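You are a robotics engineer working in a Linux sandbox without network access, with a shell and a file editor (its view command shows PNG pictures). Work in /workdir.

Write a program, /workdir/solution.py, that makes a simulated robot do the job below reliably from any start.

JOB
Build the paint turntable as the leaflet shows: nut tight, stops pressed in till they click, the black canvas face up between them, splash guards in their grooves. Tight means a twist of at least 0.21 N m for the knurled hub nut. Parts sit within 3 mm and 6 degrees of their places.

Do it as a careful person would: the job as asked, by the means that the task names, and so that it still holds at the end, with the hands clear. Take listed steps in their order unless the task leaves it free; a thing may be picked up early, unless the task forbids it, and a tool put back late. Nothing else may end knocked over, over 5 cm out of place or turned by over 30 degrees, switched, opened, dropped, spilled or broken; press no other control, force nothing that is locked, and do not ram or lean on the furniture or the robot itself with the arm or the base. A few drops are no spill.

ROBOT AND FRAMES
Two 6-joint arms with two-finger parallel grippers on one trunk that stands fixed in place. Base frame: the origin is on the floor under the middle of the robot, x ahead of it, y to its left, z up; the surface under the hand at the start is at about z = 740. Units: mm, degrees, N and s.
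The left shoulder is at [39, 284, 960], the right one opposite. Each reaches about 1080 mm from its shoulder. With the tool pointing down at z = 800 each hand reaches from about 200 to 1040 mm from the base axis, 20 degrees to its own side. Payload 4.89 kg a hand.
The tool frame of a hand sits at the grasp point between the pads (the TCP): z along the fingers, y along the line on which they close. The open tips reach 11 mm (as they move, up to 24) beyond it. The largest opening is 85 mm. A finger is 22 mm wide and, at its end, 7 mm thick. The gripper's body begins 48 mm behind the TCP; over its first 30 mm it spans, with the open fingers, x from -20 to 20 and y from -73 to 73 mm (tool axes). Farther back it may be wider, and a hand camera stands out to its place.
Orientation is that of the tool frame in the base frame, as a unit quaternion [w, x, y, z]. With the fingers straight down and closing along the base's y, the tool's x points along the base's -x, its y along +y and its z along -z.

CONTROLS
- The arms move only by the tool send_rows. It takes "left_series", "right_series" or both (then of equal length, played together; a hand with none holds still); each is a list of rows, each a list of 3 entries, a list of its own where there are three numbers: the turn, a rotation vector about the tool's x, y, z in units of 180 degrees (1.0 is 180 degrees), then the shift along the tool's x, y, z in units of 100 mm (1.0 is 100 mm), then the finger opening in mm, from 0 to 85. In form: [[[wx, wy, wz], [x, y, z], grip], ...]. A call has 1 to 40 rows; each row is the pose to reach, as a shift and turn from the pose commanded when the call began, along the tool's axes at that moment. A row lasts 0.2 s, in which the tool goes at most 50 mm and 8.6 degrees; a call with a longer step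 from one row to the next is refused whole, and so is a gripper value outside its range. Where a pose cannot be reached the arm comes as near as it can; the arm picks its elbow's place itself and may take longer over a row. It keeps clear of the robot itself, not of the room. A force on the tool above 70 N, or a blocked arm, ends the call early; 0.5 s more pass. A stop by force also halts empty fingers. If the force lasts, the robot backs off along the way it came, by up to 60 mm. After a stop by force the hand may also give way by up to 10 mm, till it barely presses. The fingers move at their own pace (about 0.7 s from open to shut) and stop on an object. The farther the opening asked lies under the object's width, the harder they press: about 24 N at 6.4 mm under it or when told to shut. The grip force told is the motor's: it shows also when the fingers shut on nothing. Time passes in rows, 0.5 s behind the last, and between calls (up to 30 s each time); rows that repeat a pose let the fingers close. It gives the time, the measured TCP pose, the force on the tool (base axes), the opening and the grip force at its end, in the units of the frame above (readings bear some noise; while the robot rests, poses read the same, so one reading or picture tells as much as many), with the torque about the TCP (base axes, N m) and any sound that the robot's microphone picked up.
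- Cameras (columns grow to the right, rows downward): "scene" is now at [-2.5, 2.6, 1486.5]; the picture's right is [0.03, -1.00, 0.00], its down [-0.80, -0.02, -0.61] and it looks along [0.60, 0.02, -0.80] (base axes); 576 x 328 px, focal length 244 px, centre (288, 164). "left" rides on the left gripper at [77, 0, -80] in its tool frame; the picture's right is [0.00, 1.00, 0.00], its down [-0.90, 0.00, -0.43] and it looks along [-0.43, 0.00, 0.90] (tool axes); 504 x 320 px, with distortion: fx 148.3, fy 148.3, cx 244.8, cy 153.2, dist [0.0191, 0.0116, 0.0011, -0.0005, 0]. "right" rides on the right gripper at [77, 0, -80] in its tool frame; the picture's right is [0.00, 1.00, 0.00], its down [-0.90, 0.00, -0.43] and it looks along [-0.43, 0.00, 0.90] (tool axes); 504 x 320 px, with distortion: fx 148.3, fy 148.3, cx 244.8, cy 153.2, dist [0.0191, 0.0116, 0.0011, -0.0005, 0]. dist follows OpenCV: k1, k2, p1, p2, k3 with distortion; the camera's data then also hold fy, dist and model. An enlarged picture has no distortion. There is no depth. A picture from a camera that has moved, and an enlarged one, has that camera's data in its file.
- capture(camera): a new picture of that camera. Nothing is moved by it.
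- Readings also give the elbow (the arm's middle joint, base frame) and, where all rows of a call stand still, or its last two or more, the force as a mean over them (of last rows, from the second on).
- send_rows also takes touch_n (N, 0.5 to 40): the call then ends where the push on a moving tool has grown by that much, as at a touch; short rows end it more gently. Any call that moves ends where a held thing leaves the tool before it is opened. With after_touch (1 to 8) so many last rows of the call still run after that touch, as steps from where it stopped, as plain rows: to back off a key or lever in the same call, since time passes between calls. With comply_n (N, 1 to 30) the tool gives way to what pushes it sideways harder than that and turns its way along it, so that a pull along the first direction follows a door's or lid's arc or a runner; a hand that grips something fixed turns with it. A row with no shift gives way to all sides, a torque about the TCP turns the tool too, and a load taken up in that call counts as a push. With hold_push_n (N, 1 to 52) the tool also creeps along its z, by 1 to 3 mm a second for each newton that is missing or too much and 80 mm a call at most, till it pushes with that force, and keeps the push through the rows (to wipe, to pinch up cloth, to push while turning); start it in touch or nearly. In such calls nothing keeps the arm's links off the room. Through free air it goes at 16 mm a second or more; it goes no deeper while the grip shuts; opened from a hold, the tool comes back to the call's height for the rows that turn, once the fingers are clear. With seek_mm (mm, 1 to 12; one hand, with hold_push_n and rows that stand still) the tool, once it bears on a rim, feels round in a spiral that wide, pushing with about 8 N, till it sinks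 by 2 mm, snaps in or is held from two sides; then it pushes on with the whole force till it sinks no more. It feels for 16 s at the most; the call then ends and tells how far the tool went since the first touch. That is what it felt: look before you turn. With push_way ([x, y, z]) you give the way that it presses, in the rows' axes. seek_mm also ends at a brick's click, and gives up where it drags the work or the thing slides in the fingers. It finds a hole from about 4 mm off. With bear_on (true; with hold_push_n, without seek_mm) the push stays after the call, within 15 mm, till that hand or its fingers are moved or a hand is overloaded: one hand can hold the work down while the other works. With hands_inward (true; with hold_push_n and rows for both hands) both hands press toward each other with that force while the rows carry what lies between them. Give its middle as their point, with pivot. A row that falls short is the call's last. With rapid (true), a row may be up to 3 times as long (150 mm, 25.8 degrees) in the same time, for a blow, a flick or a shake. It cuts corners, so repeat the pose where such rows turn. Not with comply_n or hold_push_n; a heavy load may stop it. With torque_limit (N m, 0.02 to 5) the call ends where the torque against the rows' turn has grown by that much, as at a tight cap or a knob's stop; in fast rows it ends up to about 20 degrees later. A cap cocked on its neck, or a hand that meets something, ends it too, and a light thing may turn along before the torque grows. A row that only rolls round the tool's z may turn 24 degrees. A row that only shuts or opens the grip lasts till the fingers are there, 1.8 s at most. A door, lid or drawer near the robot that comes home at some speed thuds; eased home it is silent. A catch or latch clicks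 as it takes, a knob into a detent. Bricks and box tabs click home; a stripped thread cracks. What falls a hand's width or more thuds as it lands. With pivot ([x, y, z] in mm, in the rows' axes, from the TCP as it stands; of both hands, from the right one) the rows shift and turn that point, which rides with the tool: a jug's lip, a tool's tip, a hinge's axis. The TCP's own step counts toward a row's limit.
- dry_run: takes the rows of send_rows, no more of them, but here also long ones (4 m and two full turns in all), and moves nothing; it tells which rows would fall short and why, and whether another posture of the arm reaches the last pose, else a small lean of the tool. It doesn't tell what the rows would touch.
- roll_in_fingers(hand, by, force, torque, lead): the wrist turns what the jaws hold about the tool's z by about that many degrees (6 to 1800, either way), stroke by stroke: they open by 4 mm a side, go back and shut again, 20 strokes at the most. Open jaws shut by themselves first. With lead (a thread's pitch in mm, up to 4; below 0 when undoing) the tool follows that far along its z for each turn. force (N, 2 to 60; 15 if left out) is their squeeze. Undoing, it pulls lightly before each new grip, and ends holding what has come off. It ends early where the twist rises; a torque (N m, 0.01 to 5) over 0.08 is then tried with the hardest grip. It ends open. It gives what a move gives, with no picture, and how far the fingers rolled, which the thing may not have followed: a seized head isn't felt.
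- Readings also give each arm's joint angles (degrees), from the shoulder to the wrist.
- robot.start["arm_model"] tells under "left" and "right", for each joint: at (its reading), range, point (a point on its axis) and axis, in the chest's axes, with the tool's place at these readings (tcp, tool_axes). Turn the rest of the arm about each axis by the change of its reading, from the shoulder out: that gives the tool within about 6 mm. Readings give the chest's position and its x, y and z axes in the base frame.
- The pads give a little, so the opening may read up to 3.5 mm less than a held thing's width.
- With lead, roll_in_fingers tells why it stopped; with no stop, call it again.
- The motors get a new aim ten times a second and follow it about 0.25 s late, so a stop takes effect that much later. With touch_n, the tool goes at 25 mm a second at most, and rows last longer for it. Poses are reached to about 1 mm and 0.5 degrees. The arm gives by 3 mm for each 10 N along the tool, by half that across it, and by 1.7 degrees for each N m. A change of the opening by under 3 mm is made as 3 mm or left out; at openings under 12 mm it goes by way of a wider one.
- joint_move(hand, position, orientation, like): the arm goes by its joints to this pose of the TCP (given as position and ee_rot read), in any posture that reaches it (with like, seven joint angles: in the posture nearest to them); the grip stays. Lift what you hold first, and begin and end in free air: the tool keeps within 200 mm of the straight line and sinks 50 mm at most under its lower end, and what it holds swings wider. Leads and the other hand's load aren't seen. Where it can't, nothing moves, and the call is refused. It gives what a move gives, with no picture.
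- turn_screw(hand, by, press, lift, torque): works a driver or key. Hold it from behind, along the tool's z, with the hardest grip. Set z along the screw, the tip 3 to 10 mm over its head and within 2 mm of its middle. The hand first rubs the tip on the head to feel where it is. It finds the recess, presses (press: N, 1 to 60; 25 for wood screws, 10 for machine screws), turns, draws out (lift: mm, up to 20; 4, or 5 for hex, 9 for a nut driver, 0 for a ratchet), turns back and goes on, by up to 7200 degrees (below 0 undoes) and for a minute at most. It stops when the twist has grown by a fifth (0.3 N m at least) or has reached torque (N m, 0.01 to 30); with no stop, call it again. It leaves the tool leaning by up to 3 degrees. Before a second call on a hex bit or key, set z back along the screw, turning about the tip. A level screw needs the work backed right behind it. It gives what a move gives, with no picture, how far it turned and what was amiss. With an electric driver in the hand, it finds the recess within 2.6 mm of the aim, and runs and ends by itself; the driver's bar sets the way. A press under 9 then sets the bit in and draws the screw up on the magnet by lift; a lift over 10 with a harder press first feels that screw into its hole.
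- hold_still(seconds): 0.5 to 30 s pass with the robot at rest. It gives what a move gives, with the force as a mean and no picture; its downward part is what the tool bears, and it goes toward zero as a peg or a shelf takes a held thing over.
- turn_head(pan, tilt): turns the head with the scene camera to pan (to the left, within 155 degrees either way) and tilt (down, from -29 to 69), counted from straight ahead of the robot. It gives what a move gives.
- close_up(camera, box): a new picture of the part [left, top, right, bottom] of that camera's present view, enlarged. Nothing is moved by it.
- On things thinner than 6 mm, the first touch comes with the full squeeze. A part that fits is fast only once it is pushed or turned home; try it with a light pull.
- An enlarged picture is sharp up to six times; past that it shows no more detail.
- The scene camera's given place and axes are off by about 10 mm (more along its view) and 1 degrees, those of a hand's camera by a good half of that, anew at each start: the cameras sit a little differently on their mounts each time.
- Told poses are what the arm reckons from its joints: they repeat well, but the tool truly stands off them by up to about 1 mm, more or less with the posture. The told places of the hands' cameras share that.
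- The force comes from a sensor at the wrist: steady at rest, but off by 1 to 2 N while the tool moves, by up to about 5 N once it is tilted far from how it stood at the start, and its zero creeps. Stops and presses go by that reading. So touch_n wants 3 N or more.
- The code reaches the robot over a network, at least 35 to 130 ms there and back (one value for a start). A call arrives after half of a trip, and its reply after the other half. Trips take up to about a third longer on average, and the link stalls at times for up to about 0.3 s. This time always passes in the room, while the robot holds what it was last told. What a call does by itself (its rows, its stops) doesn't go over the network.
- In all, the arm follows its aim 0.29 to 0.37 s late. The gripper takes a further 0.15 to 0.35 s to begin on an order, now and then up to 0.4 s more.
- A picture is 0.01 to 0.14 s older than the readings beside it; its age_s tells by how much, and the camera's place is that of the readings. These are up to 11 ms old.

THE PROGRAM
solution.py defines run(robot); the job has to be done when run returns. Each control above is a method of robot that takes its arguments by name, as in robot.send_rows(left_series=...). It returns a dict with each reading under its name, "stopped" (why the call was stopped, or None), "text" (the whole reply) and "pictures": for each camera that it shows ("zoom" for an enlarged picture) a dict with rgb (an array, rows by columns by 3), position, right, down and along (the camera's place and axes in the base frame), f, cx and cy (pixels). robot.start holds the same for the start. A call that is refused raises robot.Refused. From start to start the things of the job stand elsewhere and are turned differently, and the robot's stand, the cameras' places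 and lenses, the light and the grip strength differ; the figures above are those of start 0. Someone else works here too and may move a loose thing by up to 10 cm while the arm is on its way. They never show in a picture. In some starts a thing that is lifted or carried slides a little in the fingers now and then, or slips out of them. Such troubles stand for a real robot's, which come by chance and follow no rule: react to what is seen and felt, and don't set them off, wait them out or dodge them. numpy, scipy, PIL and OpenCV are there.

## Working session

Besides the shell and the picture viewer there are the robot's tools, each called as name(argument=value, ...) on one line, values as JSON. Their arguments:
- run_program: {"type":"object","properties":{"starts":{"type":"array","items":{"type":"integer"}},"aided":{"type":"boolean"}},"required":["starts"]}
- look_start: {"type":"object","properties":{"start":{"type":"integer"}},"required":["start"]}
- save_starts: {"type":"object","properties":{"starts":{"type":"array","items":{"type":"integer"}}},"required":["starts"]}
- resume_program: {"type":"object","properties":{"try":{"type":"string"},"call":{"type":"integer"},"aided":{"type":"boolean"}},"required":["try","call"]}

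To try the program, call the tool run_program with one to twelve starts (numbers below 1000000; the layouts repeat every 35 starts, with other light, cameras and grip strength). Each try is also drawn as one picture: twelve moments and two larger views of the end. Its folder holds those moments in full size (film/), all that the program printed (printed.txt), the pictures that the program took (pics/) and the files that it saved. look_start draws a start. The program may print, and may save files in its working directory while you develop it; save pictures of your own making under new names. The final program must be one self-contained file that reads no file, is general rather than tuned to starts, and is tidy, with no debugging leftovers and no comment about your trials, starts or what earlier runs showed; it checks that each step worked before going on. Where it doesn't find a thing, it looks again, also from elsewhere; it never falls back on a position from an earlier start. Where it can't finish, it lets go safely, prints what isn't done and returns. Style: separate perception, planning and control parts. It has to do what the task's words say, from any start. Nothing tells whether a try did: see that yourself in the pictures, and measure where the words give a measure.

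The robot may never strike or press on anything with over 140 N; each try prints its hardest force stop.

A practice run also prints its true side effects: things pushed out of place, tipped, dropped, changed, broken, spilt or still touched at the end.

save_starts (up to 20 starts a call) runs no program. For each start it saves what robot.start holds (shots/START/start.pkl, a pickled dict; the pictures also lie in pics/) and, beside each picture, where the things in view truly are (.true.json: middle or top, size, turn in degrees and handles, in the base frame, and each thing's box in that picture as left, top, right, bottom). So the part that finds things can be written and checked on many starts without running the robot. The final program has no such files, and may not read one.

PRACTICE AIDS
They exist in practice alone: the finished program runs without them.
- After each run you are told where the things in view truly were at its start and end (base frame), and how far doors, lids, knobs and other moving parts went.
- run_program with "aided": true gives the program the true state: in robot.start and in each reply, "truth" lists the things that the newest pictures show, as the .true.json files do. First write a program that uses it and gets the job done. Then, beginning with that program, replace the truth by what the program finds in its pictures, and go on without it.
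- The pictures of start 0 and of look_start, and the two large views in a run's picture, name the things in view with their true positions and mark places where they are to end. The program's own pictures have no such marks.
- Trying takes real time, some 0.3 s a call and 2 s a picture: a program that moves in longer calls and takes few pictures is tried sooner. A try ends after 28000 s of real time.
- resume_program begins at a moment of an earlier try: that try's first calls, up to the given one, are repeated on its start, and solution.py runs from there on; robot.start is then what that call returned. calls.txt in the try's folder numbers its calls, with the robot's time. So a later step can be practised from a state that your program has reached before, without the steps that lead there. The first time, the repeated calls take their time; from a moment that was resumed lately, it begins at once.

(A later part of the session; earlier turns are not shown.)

run_program(starts=[0,1,8,10], aided=true)

```text
start 0: the program ran to its end; ended at 188 s after 68 calls; force stops 0; side effects: none; picture: runs/023_start0/film.png
truly, at the start (base frame, mm): turntable base middle [713.0, 12.0, 783.0], turned -93.0 degrees; wide washer middle [891.0, 71.0, 759.0], turned 180.0 degrees; wide washer middle [891.0, -1.0, 759.0], turned 180.0 degrees; thrust bearing middle [408.0, -18.0, 745.0], turned -27.0 degrees; turntable hub middle [505.0, -17.0, 768.0], turned -53.0 degrees; orange cross arm middle [1055.0, -126.0, 747.0], turned 167.0 degrees; green cross arm middle [961.0, -212.0, 747.0], turned -174.0 degrees; black primed canvas middle [1025.0, 20.0, 789.0], turned 180.0 degrees; splash guard middle [410.0, -103.0, 793.0], turned 180.0 degrees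; splash guard middle [410.0, -138.0, 793.0], turned 180.0 degrees; splash guard middle [410.0, -173.0, 793.0], turned 180.0 degrees; splash guard middle [410.0, -208.0, 793.0], turned 180.0 degrees; knurled hub nut middle [324.0, -12.0, 747.0], turned -167.0 degrees; canvas stop middle [496.0, 85.0, 761.0], turned 180.0 degrees; canvas stop middle [442.0, 85.0, 761.0], turned 180.0 degrees; canvas stop middle [388.0, 85.0, 761.0], turned 180.0 degrees
truly, at the end (base frame, mm): turntable base middle [713.0, 12.0, 783.0], turned -93.0 degrees; wide washer middle [891.0, 71.0, 759.0], turned 180.0 degrees; wide washer middle [891.0, -1.0, 759.0], turned 180.0 degrees; thrust bearing middle [408.0, -18.0, 745.0], turned -27.0 degrees; turntable hub middle [505.0, -17.0, 768.0], turned -53.0 degrees; orange cross arm middle [1055.0, -126.0, 747.0], turned 167.0 degrees; green cross arm middle [961.0, -212.0, 747.0], turned -174.0 degrees; black primed canvas middle [1025.0, 20.0, 789.0], turned 180.0 degrees; splash guard middle [410.0, -103.0, 793.0], turned 180.0 degrees; splash guard middle [410.0, -138.0, 793.0], turned 180.0 degrees; splash guard middle [410.0, -173.0, 793.0], turned 180.0 degrees; splash guard middle [410.0, -208.0, 793.0], turned 180.0 degrees; knurled hub nut middle [324.0, -12.0, 747.0], turned -167.0 degrees; canvas stop middle [496.0, 85.0, 761.0], turned 180.0 degrees; canvas stop middle [442.0, 85.0, 761.0], turned 180.0 degrees; canvas stop middle [388.0, 85.0, 761.0], turned 180.0 degrees
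[65] Stopped: not found: splash guard. Not done: find the kit; lay the first washer on the base; put on the thrust bearing; put on the hub; lay in the orange arm; lay the green arm across it; lay on the second washer; put on the nut; tighten the nut; put in the stops; press the stops home; lay in the canvas; square the cross to the base; put in the splash guards.

start 1: the program ran to its end; ended at 317 s after 173 calls; force stops 0; side effects: none; picture: runs/023_start1/film.png
truly, at the start (base frame, mm): turntable base middle [701.0, -146.0, 783.0], turned -92.0 degrees; wide washer middle [891.0, 21.0, 759.0], turned 180.0 degrees; thrust bearing middle [760.0, 56.0, 745.0], turned -37.0 degrees; turntable hub middle [501.0, -90.0, 768.0], turned -158.0 degrees; orange cross arm middle [1023.0, -172.0, 747.0], turned -145.0 degrees; green cross arm middle [1001.0, -271.0, 747.0], turned -1.0 degrees; black primed canvas middle [1025.0, -30.0, 789.0], turned -180.0 degrees; splash guard middle [410.0, -153.0, 793.0], turned -180.0 degrees; splash guard middle [410.0, -187.0, 793.0], turned -180.0 degrees; splash guard middle [410.0, -223.0, 793.0], turned -180.0 degrees; splash guard middle [410.0, -257.0, 793.0], turned -180.0 degrees; knurled hub nut middle [366.0, -88.0, 747.0], turned 147.0 degrees; canvas stop middle [496.0, 35.0, 761.0], turned -180.0 degrees; canvas stop middle [442.0, 35.0, 761.0], turned -180.0 degrees; canvas stop middle [388.0, 35.0, 761.0], turned -180.0 degrees; canvas stop middle [334.0, 35.0, 761.0], turned -180.0 degrees
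truly, at the end (base frame, mm): turntable base middle [701.0, -146.0, 783.0], turned -92.0 degrees; wide washer middle [891.0, 21.0, 759.0], turned 180.0 degrees; wide washer middle [865.0, -54.0, 745.0], turned 175.0 degrees; thrust bearing middle [760.0, 56.0, 745.0], turned -37.0 degrees; turntable hub middle [501.0, -90.0, 768.0], turned -158.0 degrees; orange cross arm middle [1023.0, -172.0, 747.0], turned -145.0 degrees; green cross arm middle [1001.0, -271.0, 747.0], turned -1.0 degrees; black primed canvas middle [1025.0, -30.0, 789.0], turned -180.0 degrees; splash guard middle [410.0, -153.0, 793.0], turned -180.0 degrees; splash guard middle [410.0, -187.0, 793.0], turned -180.0 degrees; splash guard middle [410.0, -223.0, 793.0], turned -180.0 degrees; splash guard middle [410.0, -257.0, 793.0], turned -180.0 degrees; knurled hub nut middle [366.0, -88.0, 747.0], turned 147.0 degrees; canvas stop middle [496.0, 35.0, 761.0], turned -180.0 degrees; canvas stop middle [442.0, 35.0, 761.0], turned -180.0 degrees; canvas stop middle [388.0, 35.0, 761.0], turned -180.0 degrees
[158] putting the washer back: the washer does not go onto its seat
[167] taking the washer again: the washer does not go onto its seat
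[169] looking for the washer: it is not where it was seen
[171] Stopped: no hand can get at the washer. Not done: lay the first washer on the base; put on the thrust bearing; put on the hub; lay in the orange arm; lay the green arm across it; lay on the second washer; put on the nut; tighten the nut; put in the stops; press the stops home; lay in the canvas; square the cross to the base; put in the splash guards.

start 8: the program ran to its end; ended at 1162 s after 617 calls; force stops 0; side effects: none; picture: runs/023_start8/film.png
truly, at the start (base frame, mm): turntable base middle [655.0, -10.0, 783.0], turned -180.0 degrees; wide washer middle [841.0, 121.0, 759.0], turned 180.0 degrees; wide washer middle [841.0, 49.0, 759.0], turned 180.0 degrees; thrust bearing middle [338.0, -231.0, 745.0], turned -34.0 degrees; turntable hub middle [399.0, 63.0, 768.0], turned 95.0 degrees; orange cross arm middle [946.0, -49.0, 747.0], turned -18.0 degrees; green cross arm middle [1045.0, -185.0, 747.0], turned -167.0 degrees; black primed canvas middle [975.0, 70.0, 789.0], turned -180.0 degrees; splash guard middle [360.0, -53.0, 793.0], turned -180.0 degrees; splash guard middle [360.0, -87.0, 793.0], turned -180.0 degrees; splash guard middle [360.0, -123.0, 793.0], turned -180.0 degrees; splash guard middle [360.0, -157.0, 793.0], turned -180.0 degrees; knurled hub nut middle [265.0, 45.0, 747.0], turned -178.0 degrees; canvas stop middle [446.0, 135.0, 761.0], turned -180.0 degrees; canvas stop middle [392.0, 135.0, 761.0], turned -180.0 degrees; canvas stop middle [338.0, 135.0, 761.0], turned -180.0 degrees
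truly, at the end (base frame, mm): turntable base middle [655.0, -10.0, 783.0], turned -180.0 degrees; wide washer middle [655.0, -10.0, 809.0], turned -148.0 degrees; wide washer middle [655.0, -10.0, 758.0], turned 165.0 degrees; turntable hub middle [655.0, -10.0, 798.0], turned 177.0 degrees; orange cross arm middle [655.0, -9.0, 801.0], turned -2.0 degrees; green cross arm middle [655.0, -9.0, 801.0], turned 89.0 degrees; black primed canvas middle [975.0, 70.0, 789.0], turned -180.0 degrees; splash guard middle [360.0, -53.0, 793.0], turned -180.0 degrees; splash guard middle [360.0, -87.0, 793.0], turned -180.0 degrees; splash guard middle [360.0, -123.0, 793.0], turned -180.0 degrees; splash guard middle [360.0, -157.0, 793.0], turned -180.0 degrees; knurled hub nut middle [655.0, -10.0, 817.0], turned -150.0 degrees; canvas stop middle [736.0, -12.0, 815.0], turned 178.0 degrees; canvas stop middle [574.0, -7.0, 815.0], turned 179.0 degrees; canvas stop middle [654.0, -90.0, 815.0], turned 89.0 degrees; canvas stop middle [656.0, 72.0, 815.0], turned 149.0 degrees
[105] looking for the thrust bearing: it is not where it was seen
[126] looking for the thrust bearing: what the left hand held slipped out
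[616] Stopped: there is no way to the cross arm. Not done: lay in the canvas; square the cross to the base; put in the splash guards.

start 10: the program ran to its end; ended at 446 s after 208 calls; force stops 0; side effects: none; picture: runs/023_start10/film.png
truly, at the start (base frame, mm): turntable base middle [705.0, -110.0, 783.0], turned 180.0 degrees; wide washer middle [891.0, 21.0, 759.0], turned 180.0 degrees; wide washer middle [891.0, -51.0, 759.0], turned 180.0 degrees; thrust bearing middle [616.0, 69.0, 745.0], turned -73.0 degrees; turntable hub middle [449.0, -77.0, 768.0], turned -177.0 degrees; orange cross arm middle [979.0, -179.0, 747.0], turned -27.0 degrees; green cross arm middle [994.0, -264.0, 747.0], turned 0.0 degrees; black primed canvas middle [1025.0, -30.0, 789.0], turned 180.0 degrees; splash guard middle [410.0, -153.0, 793.0], turned 180.0 degrees; splash guard middle [410.0, -188.0, 793.0], turned 180.0 degrees; splash guard middle [410.0, -223.0, 793.0], turned 180.0 degrees; splash guard middle [410.0, -258.0, 793.0], turned 180.0 degrees; knurled hub nut middle [335.0, -66.0, 747.0], turned -142.0 degrees; canvas stop middle [496.0, 35.0, 761.0], turned 180.0 degrees; canvas stop middle [442.0, 35.0, 761.0], turned 180.0 degrees; canvas stop middle [388.0, 35.0, 761.0], turned 180.0 degrees
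truly, at the end (base frame, mm): turntable base middle [705.0, -110.0, 783.0], turned 180.0 degrees; wide washer middle [891.0, 21.0, 759.0], turned 180.0 degrees; wide washer middle [889.0, -60.0, 758.0], turned 177.0 degrees; thrust bearing middle [616.0, 69.0, 745.0], turned -73.0 degrees; turntable hub middle [449.0, -77.0, 768.0], turned -177.0 degrees; orange cross arm middle [979.0, -179.0, 747.0], turned -27.0 degrees; green cross arm middle [994.0, -264.0, 747.0], turned 0.0 degrees; black primed canvas middle [1025.0, -30.0, 789.0], turned 180.0 degrees; splash guard middle [410.0, -153.0, 793.0], turned 180.0 degrees; splash guard middle [410.0, -188.0, 793.0], turned 180.0 degrees; splash guard middle [410.0, -223.0, 793.0], turned 180.0 degrees; splash guard middle [410.0, -258.0, 793.0], turned 180.0 degrees; knurled hub nut middle [335.0, -66.0, 747.0], turned -142.0 degrees; canvas stop middle [496.0, 35.0, 761.0], turned 180.0 degrees; canvas stop middle [442.0, 35.0, 761.0], turned 180.0 degrees; canvas stop middle [388.0, 35.0, 761.0], turned 180.0 degrees
[155] putting the washer back: the washer does not go onto its seat
[164] taking the washer again: the washer does not go onto its seat
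[166] looking for the washer: it is not where it was seen
[175] looking for the washer: it is not where it was seen
[184] looking for the washer: it is not where it was seen
[193] looking for the washer: it is not where it was seen
[200] looking for the washer: it is not where it was seen
[207] Stopped: the washer cannot be mounted. Not done: lay the first washer on the base; put on the thrust bearing; put on the hub; lay in the orange arm; lay the green arm across it; lay on the second washer; put on the nut; tighten the nut; put in the stops; press the stops home; lay in the canvas; square the cross to the base; put in the splash guards.
```

```bash
cd /workdir; cut -c1-230 runs/023_start8/log.txt | grep -v "send_rows" | head -150
```

```text
[0 0s] === STEP 0 find the kit cpu 1 pics 0
[17 36s] cal left [ 1.47 -2.96 -1.06] [ 0.53  0.18 -0.22]  | err [ 0.1 -0.6  0.5] yaw -0.0 truetilt 0
[32 75s] cal right [ 3.12 -0.53  4.81] [-0.43  0.16 -0.19]  | err [0.8 0.5 0.5] yaw -0.0 truetilt 0
[42 124s] stock [ 706.85 -189.91  740.  ] -3.146433065217394 [('splas', 360.0, -159.0), ('stop', 447.0, 135.0), ('green', 1045.0, -186.0), ('hub', 400.0, 63.0), ('splas', 363.0, -53.0), ('stop', 392.0, 135.0), ('thrus', 338.0, -23
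[42 124s] === STEP 1 lay the first washer on the base cpu 36 pics 17
[44 134s] plan washer left cost 1.5 wide 47 drop 6.0
[45 134s] sight l washer merit 0.75 sup 0.75 col 1.00 shown 1.00 n 122 (1 fits) moved [ 0.38 -0.94] 0.0 | err [ 0.8 -1.3  0. ] yaw 0.0 truetilt 0
[51 144s] seize l washer True width 32.8 force 24.7 tool [841.4  47.7 776.7] [-0.01  0.   -1.  ]
[54 148s] sight l base merit 1.00 sup 1.00 col 1.00 shown 0.08 n 33 (1 fits) moved [-0.75 -1.18] 0.0 | err [ 0.1 -0.6  0.5] yaw -0.0 truetilt 0
[56 149s] load l washer merit 0.60 sup 0.74 col 0.51 shown 0.85 n 104 (46 fits) hold change [-0.75  0.12 -1.53] [ 0.39  0.65 -0.02]  | err [ 1.3 -1.6 -1.9] yaw 0.0 truetilt 1
[61 156s] lower False off [ 0.21  0.26 26.45]
[64 158s] sight l base merit 1.00 sup 1.00 col 1.00 shown 0.08 n 33 (1 fits) moved [ 0.15 -0.01] -0.0 | err [ 0.2 -0.6  0.5] yaw -0.0 truetilt 0
[66 160s] load l washer merit 0.56 sup 0.77 col 0.43 shown 0.83 n 101 (46 fits) hold change [-0.26 -0.23  0.08] [ 0.1   0.04 -0.  ]  | err [ 1.7 -1.7 -1.6] yaw 0.0 truetilt 1
[71 166s] lower False off [ 0.5  -0.54 25.77]
[74 168s] sight l base merit 1.00 sup 1.00 col 1.00 shown 0.08 n 33 (1 fits) moved [-0.11  0.03] -0.0 | err [ 0.1 -0.6  0.5] yaw -0.0 truetilt 0
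[76 170s] load l washer merit 0.68 sup 0.78 col 0.57 shown 0.84 n 102 (1 fits) hold change [ 0.16 -0.18 -0.19] [ 0.08  0.19 -0.  ]  | err [ 0.8 -1.6 -1.5] yaw 0.0 truetilt 1
[81 175s] lower False off [-0.11 -0.51 27.07]
[84 178s] sight l base merit 1.00 sup 1.00 col 1.00 shown 0.08 n 33 (1 fits) moved [-0.33 -0.07] -0.0 | err [-0.2 -0.7  0.5] yaw -0.0 truetilt 0
[86 179s] load l washer merit 0.63 sup 0.76 col 0.53 shown 0.85 n 104 (46 fits) hold change [ 0.19  0.41 -0.58] [ 0.02 -0.04 -0.  ]  | err [ 0.9 -1.8 -0.6] yaw 0.0 truetilt 1
[91 185s] lower False off [ 0.66  0.45 26.54]
[94 188s] sight l base merit 1.00 sup 1.00 col 1.00 shown 0.08 n 33 (1 fits) moved [0.24 0.15] 0.0 | err [ 0.  -0.5  0.5] yaw -0.0 truetilt 0
[96 189s] load l washer merit 0.66 sup 0.75 col 0.58 shown 0.84 n 103 (1 fits) hold change [ 0.15 -0.07  0.45] [ 0.01  0.27 -0.  ]  | err [ 1.1 -1.  -0.9] yaw 0.0 truetilt 1
[100 195s] lower True off [ 0.1  -0.52  6.79]
[103 198s] sight l washer merit 0.84 sup 0.84 col 1.00 shown 0.86 n 106 (1 fits) moved [-0.2  -0.24] -0.0 | err [-0.2 -0.8  0. ] yaw 0.0 truetilt 0
[103 198s] === STEP 2 put on the thrust bearing cpu 42 pics 29
[104 206s] plan thrust bearing left cost 1.7 wide 53 drop 0.0
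[105 206s] sight l thrust bearing merit 0.48 sup 0.48 col 1.00 shown 1.00 n 142 (2 fits) NONE | err [ 0.4 -1.1  0.5] yaw 0.0 truetilt 0
[105 206s] PRINT looking for the thrust bearing: it is not where it was seen
[107 209s] found again thrust bearing [ 339.   -231.65  740.  ]  | err [ 1.  -0.7  0.5] yaw 0.0 truetilt 0
[108 216s] plan thrust bearing left cost 1.7 wide 53 drop 0.0
[109 216s] sight l thrust bearing merit 0.54 sup 0.54 col 1.00 shown 1.00 n 142 (2 fits) moved [-1.15  0.35] -0.0 | err [-0.1 -0.3  0.5] yaw 0.0 truetilt 0
[115 225s] seize l thrust bearing True width 38.9 force 25.5 tool [ 337.8 -231.4  765.1] [-0. -0. -1.]
[118 233s] sight l base merit 0.99 sup 0.99 col 1.00 shown 0.08 n 33 (1 fits) moved [-0.06 -0.25] 0.0 | err [-0.  -0.8  0.5] yaw -0.0 truetilt 0
[120 234s] load l thrust bearing merit 0.73 sup 0.85 col 0.56 shown 0.85 n 121 (1 fits) hold change [-0.34  0.65  0.68] [-0.01  1.44  0.  ]  | err [ 0.4 -0.7 -0.8] yaw 0.0 truetilt 0
[126 242s] PRINT looking for the thrust bearing: what the left hand held slipped out
[156 323s] found again thrust bearing [655.4  -12.05 757.  ]  | err [ 0.4 -2.  -1.5] yaw 0.0 truetilt 0
[157 330s] plan thrust bearing left cost 1.8 wide 53 drop 0.0
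[158 330s] sight l thrust bearing merit 0.69 sup 0.69 col 1.00 shown 0.66 n 94 (2 fits) moved [0.71 0.34] -0.0 | err [ 1.1 -1.7 -1.5] yaw 0.0 truetilt 0
[164 339s] seize l thrust bearing True width 40.0 force 25.9 tool [656.4 -12.  782.5] [ 0. -0. -1.]
[167 343s] sight l base merit 1.00 sup 1.00 col 1.00 shown 0.08 n 33 (1 fits) moved [0.01 0.01] 0.0 | err [-0.  -0.8  0.5] yaw -0.0 truetilt 0
[169 344s] load l thrust bearing merit 0.71 sup 0.84 col 0.54 shown 0.90 n 128 (1 fits) hold change [ 0.88  0.07 -1.79] [ 0.08  1.86 -0.  ]  | err [ 0.6 -0.9 -0.8] yaw 0.0 truetilt 1
[174 350s] lower False off [-0.07 -0.06 21.76]
[177 353s] sight l base merit 0.98 sup 0.98 col 1.00 shown 0.08 n 33 (1 fits) moved [-0.19  0.38] 0.0 | err [-0.2 -0.4  0.5] yaw -0.0 truetilt 0
[179 354s] load l thrust bearing merit 0.75 sup 0.84 col 0.60 shown 0.89 n 127 (1 fits) hold change [-0.14  0.22  0.72] [ 0.06 -0.11 -0.  ]  | err [ 1.  -0.9 -1.1] yaw 0.0 truetilt 2
[186 365s] lower True off [-0.96  0.51 -2.26]
[189 368s] sight l thrust bearing merit 0.76 sup 0.76 col 1.00 shown 0.93 n 132 (1 fits) moved [ 0.02 -0.36] 0.0 | err [-0.2 -0.8  0.5] yaw 0.0 truetilt 0
[189 368s] === STEP 3 put on the hub cpu 83 pics 54
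[190 373s] plan hub left cost 0.6 wide 69 drop 0.0
[191 373s] sight l hub merit 0.75 sup 0.75 col 1.00 shown 1.00 n 318 (1 fits) moved [ 0.16 -0.12] -0.1 | err [ 1.  -0.3  0.5] yaw 0.1 truetilt 0
[197 383s] seize l hub True width 56.0 force 25.2 tool [399.9  63.3 766.2] [ 0.  0. -1.]
[200 389s] sight l base merit 0.90 sup 1.00 col 0.60 shown 0.08 n 33 (1 fits) moved [ 0.05 -0.19] 0.0 | err [-0.2 -0.6  0.5] yaw -0.0 truetilt 0
[202 390s] load l hub merit 0.70 sup 0.70 col 0.88 shown 0.82 n 255 (1 fits) hold change [-0.93  0.27  0.02] [ 0.13 -1.14 -0.38]  | err [-0.2  0.1 -0.2] yaw 0.3 truetilt 1
[208 397s] lower True off [0.05 0.62 0.65]
[211 401s] sight l hub merit 0.70 sup 0.70 col 1.00 shown 1.00 n 318 (1 fits) moved [-0.2   0.08] -0.3 | err [-0.4 -0.5  0.5] yaw -0.3 truetilt 0
[211 401s] === STEP 4 lay in the orange arm cpu 86 pics 58
[212 405s] plan orange cross arm left cost 1.3 wide 38 drop 0.0
[213 405s] sight l orange cross arm merit 0.86 sup 0.86 col 1.00 shown 1.00 n 203 (1 fits) moved [ 0.65 -0.27] -0.1 | err [ 0.3 -0.9  0. ] yaw -0.1 truetilt 0
[219 414s] seize l orange cross arm True width 24.1 force 25.6 tool [862.3 -22.7 768.4] [ 0.33 -0.11 -0.94]
[222 419s] sight l hub merit 0.69 sup 0.69 col 0.95 shown 0.94 n 289 (2 fits) moved [ 0.7  -0.17] -0.2 | err [ 0.3 -0.7  0.5] yaw -0.6 truetilt 0
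[224 420s] load l orange cross arm merit 0.88 sup 0.88 col 0.98 shown 0.89 n 160 (1 fits) hold change [-0.16  0.49  0.29] [-0.01  0.21 -0.27]  | err [ 2.  -0.8 -0.6] yaw -0.4 truetilt 0
[231 430s] lower True off [-0.09 -0.14 -0.38]
[234 434s] sight l orange cross arm merit 0.88 sup 0.88 col 0.97 shown 0.92 n 186 (1 fits) moved [-0.67 -0.47] -0.2 | err [ 0.7 -0.2 -0. ] yaw 0.3 truetilt 0
[234 434s] === STEP 5 lay the green arm across it cpu 89 pics 62
[237 453s] sight r green cross arm merit 0.79 sup 0.79 col 1.00 shown 0.06 n 16 (1 fits) moved [1.   1.52] -0.4 | err [1.2 0.3 0. ] yaw -0.5 truetilt 0
[242 467s] sight r green cross arm merit 0.05 sup 0.11 col 0.15 shown 0.49 n 127 (1 fits) NONE | err [ -8.9 -30.4   0. ] yaw -18.5 truetilt 0
[244 471s] found again green cross arm [971.69 -60.86 740.  ]  | err [0.7 0.1 0. ] yaw 0.3 truetilt 0
[244 471s] dragged [1045.22 -186.19  740.  ] 12.827191852455133 -> [971.69 -60.86 740.  ] 9.254190066454326
[246 490s] plan green cross arm left cost 1.8 wide 38 drop 0.0
[247 490s] sight l green cross arm merit 0.87 sup 0.87 col 0.87 shown 1.00 n 201 (1 fits) moved [-0.12 -1.22] -0.0 | err [ 0.6 -1.1  0. ] yaw 0.2 truetilt 0
[252 497s] seize l green cross arm True width 24.1 force 21.2 tool [884.2 -76.2 769. ] [ 0.34  0.06 -0.94]
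[255 504s] sight l orange cross arm merit 0.68 sup 0.68 col 0.92 shown 0.45 n 122 (5 fits) moved [-0.4  -0.29] 0.0 | err [ 0.3 -0.5 -0. ] yaw 0.3 truetilt 0
[257 506s] load l green cross arm merit 0.84 sup 0.84 col 1.00 shown 0.91 n 178 (1 fits) hold change [ 0.12 -0.01  0.23] [0.03 0.34 0.19]  | err [ 0.3 -2.4 -0.3] yaw 0.2 truetilt 1
[264 516s] lower True off [-0.18 -0.38 -0.33]
[267 519s] sight l green cross arm merit 0.86 sup 0.86 col 1.00 shown 0.95 n 190 (1 fits) moved [ 0.5  -0.03] 0.2 | err [-0.2 -1.5 -0. ] yaw -0.5 truetilt 0
[267 519s] === STEP 6 lay on the second washer cpu 99 pics 69
[269 527s] plan washer left cost 3.1 wide 47 drop 6.0
[270 527s] sight l washer merit 0.77 sup 0.77 col 1.00 shown 1.00 n 123 (1 fits) moved [ 0.44 -1.02] 0.0 | err [ 0.8 -1.4  0. ] yaw 0.0 truetilt 0
[276 536s] seize l washer True width 32.8 force 25.6 tool [841.8 119.4 776.4] [-0.    0.01 -1.  ]
[279 541s] sight l hub merit 0.57 sup 0.63 col 0.60 shown 0.46 n 148 (1 fits) moved [-0.45  0.07] 0.2 | err [-0.1 -0.6  0.5] yaw -0.3 truetilt 0
[281 542s] load l washer merit 0.76 sup 0.76 col 0.92 shown 0.84 n 102 (1 fits) hold change [ 1.22  0.33 -0.13] [ 0.17  1.82 -0.  ]  | err [ 0.  -0.3  1.1] yaw 0.0 truetilt 1
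[286 548s] lower True off [-0.05 -0.39  6.01]
[289 551s] sight l washer merit 0.84 sup 0.84 col 0.96 shown 0.63 n 77 (1 fits) moved [ 0.6  -0.84] -0.0 | err [ 0.5 -0.5 -0. ] yaw 0.0 truetilt 0
[289 551s] === STEP 7 put on the nut cpu 101 pics 73
[290 558s] plan hub nut left cost 1.7 wide 45 drop 0.0
[291 558s] sight l hub nut merit 0.54 sup 0.54 col 1.00 shown 1.00 n 128 (2 fits) moved [ 0.96 -1.23] -0.0 | err [ 1.3 -0.8  0. ] yaw 0.0 truetilt 0
[298 568s] seize l hub nut True width 30.8 force 24.7 tool [266.3  44.2 765.8] [ 0.01 -0.   -1.  ]
[301 574s] sight l hub merit 0.48 sup 0.54 col 0.60 shown 0.52 n 165 (1 fits) moved [ 0.14 -0.28] -0.0 | err [ 0.  -0.9  0.5] yaw -0.3 truetilt 0
[303 576s] load l hub nut merit 0.81 sup 0.81 col 1.00 shown 0.77 n 98 (1 fits) hold change [-0.98  0.18  1.69] [ 0.01  0.8  -0.  ]  | err [ 2.4 -0.3 -2.1] yaw 0.0 truetilt 0
[309 582s] lower True off [0.65 0.57 1.92]
[312 585s] sight l hub nut merit 0.58 sup 0.58 col 1.00 shown 1.00 n 128 (2 fits) moved [0.44 0.65] 0.0 | err [ 0.5 -0.2 -0. ] yaw 0.0 truetilt 0
[312 585s] === STEP 8 tighten the nut cpu 104 pics 77
[314 587s] sight l green cross arm merit 0.78 sup 0.78 col 1.00 shown 0.80 n 197 (1 fits) moved [0.77 2.02] -0.1 | err [ 0.2 -0.7 -0. ] yaw -0.4 truetilt 0
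[315 587s] sight l orange cross arm merit 0.87 sup 0.87 col 1.00 shown 0.69 n 147 (1 fits) moved [ 0.67 -0.4 ] 0.1 | err [ 0.4 -0.  -0. ] yaw -0.5 truetilt 0
[319 602s] sight r hub nut merit 0.58 sup 0.58 col 1.00 shown 1.00 n 127 (2 fits) moved [ 0.14 -0.98] 0.0 | err [ 1.4  0.8 -0. ] yaw 0.0 truetilt 0
[325 678s]    roll_in_fingers [('r', [654.9, -10.1, 841.6], [1.3, 0.5, 0.4], 47.3)]   1030.0
[326 746s]    roll_in_fingers [('r', [654.7, -10.4, 839.4], [1.6, 0.4, 0.0], 47.3)]   900.0
[327 783s]    roll_in_fingers [('r', [654.9, -10.5, 839.3], [1.2, -0.8, 0.1], 46.8)] the twist at the wrist rose to the torque asked for  232.0
[329 786s] sight r hub nut merit 0.65 sup 0.65 col 1.00 shown 0.88 n 112 (2 fits) moved [-1.17 -0.23] 0.0 | err [1.2 0.6 0. ] yaw 0.0 truetilt 0
[331 794s] === STEP 9 put in the stops cpu 107 pics 81
[333 799s] sight l green cross arm merit 0.72 sup 0.72 col 1.00 shown 0.79 n 195 (1 fits) moved [-0.48 -0.18] 1.3 | err [ 0.7  0.2 -0. ] yaw -0.2 truetilt 0
[334 799s] sight l orange cross arm merit 0.87 sup 0.87 col 1.00 shown 0.69 n 148 (1 fits) moved [ 0.05 -0.05] -0.8 | err [-0.  -0.3 -0. ] yaw -0.1 truetilt 0
[335 805s] plan stop left cost 1.0 wide 39 drop 0.0
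[336 805s] sight l stop merit 0.64 sup 0.64 col 0.95 shown 1.00 n 111 (2 fits) moved [-0.51 -0.41] -0.0 | err [ 0.  -0.3  0. ] yaw 0.0 truetilt 0
[342 814s] seize l stop True width 26.0 force 25.3 tool [445.5 135.3 779.9] [-0.  0. -1.]
[346 822s] sight l orange cross arm merit 0.73 sup 0.73 col 1.00 shown 0.24 n 50 (1 fits) moved [-0.71 -0.08] 0.0 | err [-0.7 -0.3 -0. ] yaw -0.1 truetilt 0
[348 823s] load l stop merit 0.77 sup 0.77 col 0.75 shown 0.86 n 90 (1 fits) hold change [-1.77  0.21  1.02] [ 0.08  2.08 -0.  ]  | err [ 1.9 -0.4 -1.6] yaw 0.0 truetilt 1
[354 829s] sight l orange cross arm merit 0.58 sup 0.61 col 0.65 shown 0.06 n 13 (1 fits) moved [ 0.12 -0.19] -0.1 | err [ 0.4 -0.5 -0. ] yaw -0.2 truetilt 0
[354 829s] lower True off [ 0.1  -0.01  2.08]
[357 832s] sight l stop merit 0.74 sup 0.74 col 1.00 shown 1.00 n 111 (1 fits) moved [-1.85 -0.22] -0.0 | err [-1.6 -0.7  2. ] yaw 0.0 truetilt 0
[358 838s] plan stop left cost 1.0 wide 39 drop 0.0
[359 838s] sight l stop merit 0.68 sup 0.68 col 0.97 shown 0.77 n 86 (2 fits) moved [ 0.03 -0.41] 0.0 | err [ 0.4 -0.3  0. ] yaw 0.0 truetilt 0
[365 846s] seize l stop True width 26.0 force 25.3 tool [392.5 134.8 780.4] [-0.   -0.01 -1.  ]
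[368 851s] sight l orange cross arm merit 0.76 sup 0.76 col 1.00 shown 0.32 n 70 (1 fits) moved [ 0.94 -0.24] -0.2 | err [ 0.2 -0.6 -0. ] yaw -0.2 truetilt 0
[370 852s] load l stop merit 0.78 sup 0.78 col 0.81 shown 0.83 n 87 (1 fits) hold change [-1.61  0.01  1.49] [-0.01  2.18  0.  ]  | err [ 1.6 -0.1 -1.1] yaw 0.0 truetilt 1
[376 858s] sight l orange cross arm merit 0.52 sup 0.52 col 0.89 shown 0.15 n 31 (5 fits) moved [-6.18  0.51] 0.4 | err [-5.  -0.1 -1. ] yaw 0.2 truetilt 2
[376 858s] lower False off [0.27 0.35 0.69]
[379 861s] sight l orange cross arm merit 0.74 sup 0.74 col 1.00 shown 0.32 n 72 (1 fits) moved [0.06 0.32] -0.1 | err [ 0.3 -0.3 -0. ] yaw -0.3 truetilt 0
[381 862s] load l stop merit 0.71 sup 0.75 col 0.65 shown 0.84 n 87 (1 fits) hold change [ 0.06 -0.02  0.13] [ 0.09 -0.8  -0.  ]  | err [ 1.6 -0.8 -1.7] yaw 0.0 truetilt 3
[387 868s] sight l orange cross arm merit 0.63 sup 0.63 col 1.00 shown 0.16 n 33 (5 fits) moved [-8.28 -0.11] -0.3 | err [-7.  -0.4 -0. ] yaw -0.6 truetilt 1
[387 868s] lower False off [ 0.25 -0.05  0.52]
[390 871s] sight l orange cross arm merit 0.75 sup 0.75 col 1.00 shown 0.32 n 72 (1 fits) moved [-0.01 -0.08] -0.2 | err [ 0.2 -0.3 -0. ] yaw -0.5 truetilt 0
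[392 872s] load l stop merit 0.73 sup 0.73 col 0.80 shown 0.86 n 89 (1 fits) hold change [0.03 0.08 0.12] [ 0.05 -0.93 -0.  ]  | err [ 1.9 -0.7 -1.4] yaw 0.0 truetilt 3
[398 878s] sight l orange cross arm merit 0.80 sup 0.83 col 0.67 shown 0.17 n 36 (1 fits) moved [-0.79  0.24] -0.1 | err [ 0.4 -0.1 -0. ] yaw 0.4 truetilt 1
[398 878s] lower True off [ 0.08 -0.19  0.77]
[401 881s] sight l stop merit 0.74 sup 0.74 col 1.00 shown 1.00 n 111 (1 fits) moved [-0.99  0.6 ] 0.0 | err [-0.7  0.   2. ] yaw 0.0 truetilt 0
[402 885s] plan stop left cost 1.1 wide 39 drop 0.0
[403 885s] sight l stop merit 0.71 sup 0.71 col 0.98 shown 1.00 n 112 (1 fits) moved [-0.96 -0.1 ] 0.0 | err [-0.6 -0.2  0. ] yaw 0.0 truetilt 0
[410 895s] seize l stop True width 26.0 force 25.6 tool [337.2 135.1 780.5] [-0.  0. -1.]
[413 903s] sight l green cross arm merit 0.73 sup 0.73 col 1.00 shown 0.26 n 49 (1 fits) moved [-0.4   0.05] -0.3 | err [-0.4  0.1 -0. ] yaw 0.1 truetilt 0
[415 904s] load l stop merit 0.80 sup 0.80 col 0.91 shown 0.90 n 94 (1 fits) hold change [-2.04  0.29  1.4 ] [ 0.11  2.53 -0.  ]  | err [ 0.1 -1.9 -1.4] yaw 0.0 truetilt 0
[421 910s] sight l green cross arm merit 0.65 sup 0.65 col 0.94 shown 0.07 n 13 (1 fits) moved [0.08 4.65] 0.1 | err [-0.3  4.8 -0. ] yaw 0.2 truetilt 0
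[421 910s] lower False off [-0.5  -0.47 -0.28]
[424 912s] sight l green cross arm merit 0.76 sup 0.76 col 1.00 shown 0.27 n 50 (1 fits) moved [ 0.03 -0.06] -0.0 | err [-0.3  0.1 -0. ] yaw 0.1 truetilt 0
[426 914s] load l stop merit 0.79 sup 0.79 col 0.90 shown 0.87 n 91 (1 fits) hold change [-0.23  0.27  0.1 ] [ 0.01 -0.13 -0.  ]  | err [ 0.2 -2.2 -1.5] yaw 0.0 truetilt 2
[432 920s] sight l green cross arm merit 0.61 sup 0.61 col 0.83 shown 0.08 n 14 (1 fits) moved [0.08 4.48] 0.0 | err [-0.3  3.5 -0. ] yaw 0.1 truetilt 0
[432 920s] lower False off [ 0.34 -0.38  0.22]
[435 922s] sight l green cross arm merit 0.75 sup 0.75 col 1.00 shown 0.27 n 50 (1 fits) moved [0.03 0.09] -0.0 | err [-0.3 -0.8 -0. ] yaw 0.1 truetilt 0
[437 923s] load l stop merit 0.79 sup 0.79 col 0.83 shown 0.90 n 94 (1 fits) hold change [-0.25 -0.28 -0.01] [ 0.02 -0.08 -0.  ]  | err [-0.1 -2.8 -1.2] yaw 0.0 truetilt 3
[443 929s] sight l green cross arm merit 0.70 sup 0.70 col 0.98 shown 0.08 n 14 (1 fits) moved [-0.15  5.42] 0.5 | err [-0.5  4.6 -0. ] yaw -0.4 truetilt 0
[443 929s] lower False off [-0.14 -0.39  0.04]
[446 932s] sight l green cross arm merit 0.76 sup 0.76 col 1.00 shown 0.27 n 50 (1 fits) moved [0.01 0.01] 0.5 | err [-0.3 -0.8 -0. ] yaw -0.4 truetilt 0
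[448 933s] load l stop merit 0.79 sup 0.79 col 0.92 shown 0.86 n 90 (1 fits) hold change [ 0.35 -0.05  0.2 ] [ 0.02  0.07 -0.  ]  | err [ 0.1 -2.5 -2.1] yaw 0.0 truetilt 2
[454 939s] sight l green cross arm merit 0.77 sup 0.77 col 1.00 shown 0.12 n 23 (1 fits) moved [-0.04  8.54] -0.1 | err [-0.3  7.7 -0. ] yaw -0.5 truetilt 0
[454 939s] lower False off [ 0.18 -0.48  0.33]
[457 942s] sight l green cross arm merit 0.74 sup 0.74 col 1.00 shown 0.27 n 50 (1 fits) moved [-0.04  0.09] -0.2 | err [-0.3 -0.7 -0. ] yaw 0.4 truetilt 0
[459 943s] load l stop merit 0.79 sup 0.79 col 0.89 shown 0.84 n 88 (1 fits) hold change [-0.08 -0.04 -0.1 ] [-0.01  0.08  0.  ]  | err [-0.2 -2.  -1.4] yaw 0.0 truetilt 2
[465 949s] sight l green cross arm merit 0.82 sup 0.82 col 1.00 shown 0.09 n 17 (1 fits) moved [-0.06  6.28] -0.0 | err [-0.4  5.5 -0. ] yaw 0.4 truetilt 0
[465 949s] lower False off [-0.41  0.31  0.04]
[468 951s] sight l green cross arm merit 0.74 sup 0.74 col 1.00 shown 0.27 n 50 (1 fits) moved [0.15 0.17] 0.0 | err [-0.2 -0.6 -0. ] yaw 0.4 truetilt 0
[470 953s] load l stop merit 0.79 sup 0.79 col 0.89 shown 0.89 n 93 (1 fits) hold change [-0.17  0.08  0.07] [ 0.04 -0.03 -0.  ]  | err [-0.6 -2.6 -1.7] yaw 0.0 truetilt 3
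```

```bash
cd /workdir && cut -c1-230 runs/023_start10/log.txt | head -48; cut -c1-230 runs/023_start1/log.txt | head -30
```

```text
[0 0s] === STEP 0 find the kit cpu 1 pics 0
[17 38s] cal left [ 0.63 -1.59  4.29] [ 0.61 -0.24 -0.11]  | err [ 0.7 -0.   0.5] yaw -0.0 truetilt 0
[30 76s] cal right [ 0.57  1.31 13.01] [-0.04  0.53 -0.12]  | err [0.4 1.3 0.5] yaw 0.1 truetilt 0
[51 149s] stock [ 705.37 -304.74  740.  ] -0.17515828971771188 [('splas', 411.0, -258.0), ('splas', 397.0, -153.0), ('green', 995.0, -265.0), ('washe', 893.0, -51.0), ('hub', 450.0, -77.0), ('stop', 496.0, 34.0), ('splas', 411.0, 
[51 149s] === STEP 1 lay the first washer on the base cpu 43 pics 22
[54 169s] plan washer right cost 2.3 wide 47 drop 6.0
[55 169s] sight r washer merit 0.65 sup 0.65 col 1.00 shown 1.00 n 122 (2 fits) moved [-0.78  1.19] 0.0 | err [1.1 1.  0. ] yaw 0.0 truetilt 0
[60 176s]    send_rows [('r', [893.3, -50.1, 776.8], [-0.4, -0.5, -0.1], 47.2)]   
[62 179s] seize r washer True width 34.0 force 37.6 tool [891.  -50.  777.4] [ 0.01 -0.   -1.  ]
[65 183s] sight r base merit 0.86 sup 0.86 col 1.00 shown 0.08 n 33 (1 fits) moved [ 0.02 -0.04] 0.0 | err [0.4 1.3 0.5] yaw 0.1 truetilt 0
[67 184s] load r washer merit 0.81 sup 0.81 col 1.00 shown 0.89 n 109 (1 fits) hold change [-2.22  1.09  1.91] [-0.13  1.26  0.  ]  | err [ 2.3  2.1 -1.6] yaw 0.0 truetilt 1
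[72 190s]    send_rows [('r', [703.4, -110.4, 803.9], [0.5, -0.1, 0.0], 34.0)] stopped in row 7 (right hand): the force on the tool changed by as much as was asked; the commanded pose now l  
[72 190s] lower False off [ 0.39  0.06 26.04]
[75 193s] sight r base merit 0.90 sup 0.90 col 1.00 shown 0.08 n 33 (1 fits) moved [0.28 0.09] -0.0 | err [0.7 1.4 0.5] yaw 0.1 truetilt 0
[77 194s] load r washer merit 0.79 sup 0.79 col 1.00 shown 0.91 n 111 (1 fits) hold change [-0.06 -0.05  0.15] [-0.12 -0.07  0.  ]  | err [ 2.  2. -2.] yaw 0.0 truetilt 1
[82 200s]    send_rows [('r', [704.3, -110.1, 801.4], [0.9, 0.3, 0.2], 34.0)]   
[83 201s]    send_rows [('r', [704.4, -110.1, 801.1], [0.1, 0.3, -0.3], 34.0)] stopped in row 2 (right hand): the force on the tool changed by as much as was asked; the commanded pose now l  
[83 201s] lower False off [ 1.17  0.19 23.09]
[86 203s] sight r base merit 0.91 sup 0.91 col 1.00 shown 0.08 n 33 (1 fits) moved [-0.14 -0.09] -0.0 | err [0.6 1.3 0.5] yaw 0.1 truetilt 0
[88 205s] load r washer merit 0.78 sup 0.78 col 1.00 shown 0.89 n 109 (1 fits) hold change [-0.59  0.14  0.05] [-0.17 -0.46  0.  ]  | err [ 2.2  1.7 -2.1] yaw 0.0 truetilt 1
[93 211s]    send_rows [('r', [702.8, -109.2, 805.4], [0.2, -0.8, -0.1], 34.0)] stopped in row 6 (right hand): the force on the tool changed by as much as was asked; the commanded pose now l  
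[93 211s] lower False off [ 0.36  0.41 27.32]
[96 213s] sight r base merit 0.91 sup 0.91 col 1.00 shown 0.08 n 33 (1 fits) moved [ 0.1  -0.03] 0.0 | err [0.7 1.2 0.5] yaw 0.1 truetilt 0
[98 214s] load r washer merit 0.79 sup 0.79 col 1.00 shown 0.91 n 111 (1 fits) hold change [ 1.12 -0.36 -0.74] [-0.    0.64 -0.  ]  | err [ 1.6  2.1 -1.5] yaw 0.0 truetilt 0
[103 220s]    send_rows [('r', [704.5, -110.6, 801.2], [0.5, 0.4, -0.3], 34.0)] stopped in row 7 (right hand): the force on the tool changed by as much as was asked; the commanded pose now l  
[103 220s] lower False off [ 0.66  0.39 23.87]
[106 223s] sight r base merit 0.90 sup 0.90 col 1.00 shown 0.08 n 33 (1 fits) moved [-0.13 -0.19] -0.0 | err [0.5 1.1 0.5] yaw 0.1 truetilt 0
[108 224s] load r washer merit 0.77 sup 0.77 col 1.00 shown 0.89 n 109 (1 fits) hold change [-0.85  0.42  0.66] [-0.09 -0.7   0.  ]  | err [ 2.4  2.6 -2.2] yaw 0.0 truetilt 1
[113 230s]    send_rows [('r', [704.3, -110.1, 802.4], [0.9, 0.6, -0.8], 34.0)] stopped in row 7 (right hand): the force on the tool changed by as much as was asked; the commanded pose now l  
[113 230s] lower False off [ 0.37  0.38 24.39]
[116 233s] sight r base merit 0.90 sup 0.90 col 1.00 shown 0.08 n 33 (1 fits) moved [0.18 0.17] 0.0 | err [0.7 1.2 0.5] yaw 0.1 truetilt 0
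[118 234s] load r washer merit 0.80 sup 0.80 col 1.00 shown 0.90 n 110 (1 fits) hold change [ 0.7  -0.18 -0.53] [-0.02  0.66  0.  ]  | err [ 1.8  1.5 -1.4] yaw 0.0 truetilt 1
[123 240s]    send_rows [('r', [703.7, -110.2, 803.7], [1.0, -0.1, 0.4], 34.0)] stopped in row 7 (right hand): the force on the tool changed by as much as was asked; the commanded pose now l  
[123 240s] lower False off [ 1.12  0.33 26.23]
[126 242s] sight r base merit 0.91 sup 0.91 col 1.00 shown 0.08 n 33 (1 fits) moved [-0.07 -0.1 ] 0.0 | err [0.6 1.1 0.5] yaw 0.1 truetilt 0
[128 244s] load r washer merit 0.81 sup 0.81 col 1.00 shown 0.91 n 111 (1 fits) hold change [-0.15 -0.12  0.26] [-0.08 -0.2   0.  ]  | err [ 1.7  1.8 -1.6] yaw 0.0 truetilt 1
[133 249s]    send_rows [('r', [704.2, -110.1, 800.0], [1.5, 0.1, -0.6], 34.0)]   
[134 251s]    send_rows [('r', [704.1, -110.1, 795.3], [0.5, 0.4, -0.5], 34.0)] stopped in row 5 (right hand): the force on the tool changed by as much as was asked; the commanded pose now l  
[134 251s] lower False off [ 0.71  0.21 17.57]
[137 254s] sight r base merit 0.91 sup 0.91 col 1.00 shown 0.08 n 33 (1 fits) moved [-0.49 -0.16] 0.0 | err [0.1 1.  0.5] yaw 0.1 truetilt 0
[139 255s] load r washer merit 0.77 sup 0.77 col 1.00 shown 0.89 n 109 (1 fits) hold change [-0.53  0.19  0.74] [ 0.02 -0.5  -0.  ]  | err [ 3.2  2.3 -2.1] yaw 0.0 truetilt 1
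[144 261s]    send_rows [('r', [703.2, -110.9, 805.0], [1.2, 0.4, -0.1], 34.0)] stopped in row 7 (right hand): the force on the tool changed by as much as was asked; the commanded pose now l  
[144 261s] lower False off [ 0.68 -0.29 26.51]
[147 263s] sight r base merit 0.89 sup 0.89 col 1.00 shown 0.08 n 33 (1 fits) moved [0.32 0.11] 0.0 | err [0.5 1.1 0.5] yaw 0.1 truetilt 0
[149 264s] load r washer merit 0.78 sup 0.78 col 1.00 shown 0.89 n 109 (1 fits) hold change [-0.4   0.24 -0.22] [-0.    0.16  0.  ]  | err [ 2.3  2.2 -2.4] yaw 0.0 truetilt 0
[154 270s]    send_rows [('r', [702.9, -110.2, 804.5], [1.6, 0.2, 0.4], 34.0)] stopped in row 7 (right hand): the force on the tool changed by as much as was asked; the commanded pose now l  
[154 270s] lower False off [ 0.38  0.72 26.24]
[155 271s] PRINT putting the washer back: the washer does not go onto its seat
[0 0s] === STEP 0 find the kit cpu 1 pics 0
[17 38s] cal left [ 3.06  3.43 -6.6 ] [-0.04  0.57 -0.35]  | err [0.1 0.4 0.5] yaw 0.5 truetilt 0
[30 76s] cal right [1.37 1.86 0.76] [-0.22 -0.37 -0.57]  | err [0.6 0.1 0.5] yaw 0.2 truetilt 0
[56 172s] stock [ 704.11 -304.35  740.  ] 0.25570039170209613 [('splas', 410.0, -187.0), ('green', 1002.0, -271.0), ('hub', 500.0, -89.0), ('stop', 494.0, 36.0), ('stop', 440.0, 36.0), ('orang', 1022.0, -172.0), ('hub n', 365.0, -
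[56 172s] === STEP 1 lay the first washer on the base cpu 54 pics 25
[59 188s] plan washer right cost 2.2 wide 47 drop 6.0
[60 188s] sight r washer merit 0.66 sup 0.66 col 1.00 shown 1.00 n 123 (2 fits) moved [ 2.55 -0.13] -0.0 | err [ 1.5 -0.   0. ] yaw 0.0 truetilt 0
[65 195s]    send_rows [('r', [892.3, -50.6, 776.5], [-0.1, -0.1, 0.3], 47.2)]   
[66 197s] seize r washer True width 32.8 force 17.2 tool [892.4 -51.1 776.5] [-0.01 -0.   -1.  ]
[69 201s] sight r base merit 0.89 sup 0.89 col 1.00 shown 0.08 n 33 (1 fits) moved [0.31 0.16] 0.0 | err [0.9 0.2 0.5] yaw 0.2 truetilt 0
[71 202s] load r washer merit 0.75 sup 0.75 col 1.00 shown 0.87 n 106 (1 fits) hold change [-1.95  1.02  2.8 ] [-0.49 -0.26 -0.  ]  | err [ 3.4  0.6 -2.8] yaw 0.0 truetilt 1
[76 208s]    send_rows [('r', [700.1, -147.3, 804.6], [-0.2, 0.1, 0.6], 32.8)] stopped in row 7 (right hand): the force on the tool changed by as much as was asked; the commanded pose now l  
[76 208s] lower False off [-0.17 -0.27 26.28]
[79 211s] sight r base merit 0.97 sup 0.97 col 1.00 shown 0.08 n 33 (1 fits) moved [-0.27  0.05] 0.0 | err [0.7 0.3 0.5] yaw 0.2 truetilt 0
[81 212s] load r washer merit 0.78 sup 0.78 col 1.00 shown 0.85 n 104 (1 fits) hold change [ 0.11 -0.12  0.26] [-0.16 -0.29 -0.  ]  | err [ 3.4  0.5 -3.3] yaw 0.0 truetilt 0
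[86 218s]    send_rows [('r', [700.0, -146.4, 804.6], [0.3, 0.0, 0.4], 32.8)] stopped in row 8 (right hand): the force on the tool changed by as much as was asked; the commanded pose now l  
[86 218s] lower False off [-0.17  0.35 26.01]
[89 220s] sight r base merit 0.99 sup 0.99 col 1.00 shown 0.08 n 33 (1 fits) moved [-0.15 -0.15] 0.0 | err [0.5 0.1 0.5] yaw 0.2 truetilt 0
[91 222s] load r washer merit 0.75 sup 0.75 col 1.00 shown 0.87 n 106 (1 fits) hold change [-0.04  0.11 -0.56] [-0.05 -0.46 -0.  ]  | err [ 3.3  0.4 -2.8] yaw 0.0 truetilt 0
[96 227s]    send_rows [('r', [700.1, -145.6, 804.4], [-0.4, -0.2, 1.0], 32.8)] stopped in row 7 (right hand): the force on the tool changed by as much as was asked; the commanded pose now l  
[96 227s] lower False off [-0.09  0.37 26.36]
[99 230s] sight r base merit 0.98 sup 0.98 col 1.00 shown 0.08 n 33 (1 fits) moved [ 0.29 -0.04] 0.0 | err [0.8 0.1 0.5] yaw 0.2 truetilt 0
[101 231s] load r washer merit 0.76 sup 0.76 col 1.00 shown 0.87 n 106 (1 fits) hold change [0.34 0.03 0.44] [ 0.01 -0.14  0.  ]  | err [ 3.3  0.6 -3.3] yaw 0.0 truetilt 1
[106 237s]    send_rows [('r', [701.3, -147.3, 803.2], [0.9, 0.2, 0.1], 32.8)] stopped in row 7 (right hand): the force on the tool changed by as much as was asked; the commanded pose now l  
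[106 237s] lower False off [ 0.49  0.65 24.72]
[109 240s] sight r base merit 0.98 sup 0.98 col 1.00 shown 0.08 n 33 (1 fits) moved [-0.13  0.21] 0.0 | err [0.7 0.3 0.5] yaw 0.2 truetilt 0
[111 241s] load r washer merit 0.76 sup 0.76 col 1.00 shown 0.85 n 104 (1 fits) hold change [-0.53 -0.23  0.21] [-0.01  0.07 -0.  ]  | err [ 2.5  0.1 -3.3] yaw 0.0 truetilt 0
[116 247s]    send_rows [('r', [701.3, -146.8, 802.8], [1.6, 0.2, 1.0], 32.8)]   
[117 248s]    send_rows [('r', [701.2, -146.5, 802.6], [1.3, -0.2, 0.3], 32.8)] stopped in row 3 (right hand): the force on the tool changed by as much as was asked; the commanded pose now l  
[117 248s] lower False off [ 0.08  0.17 23.91]
```

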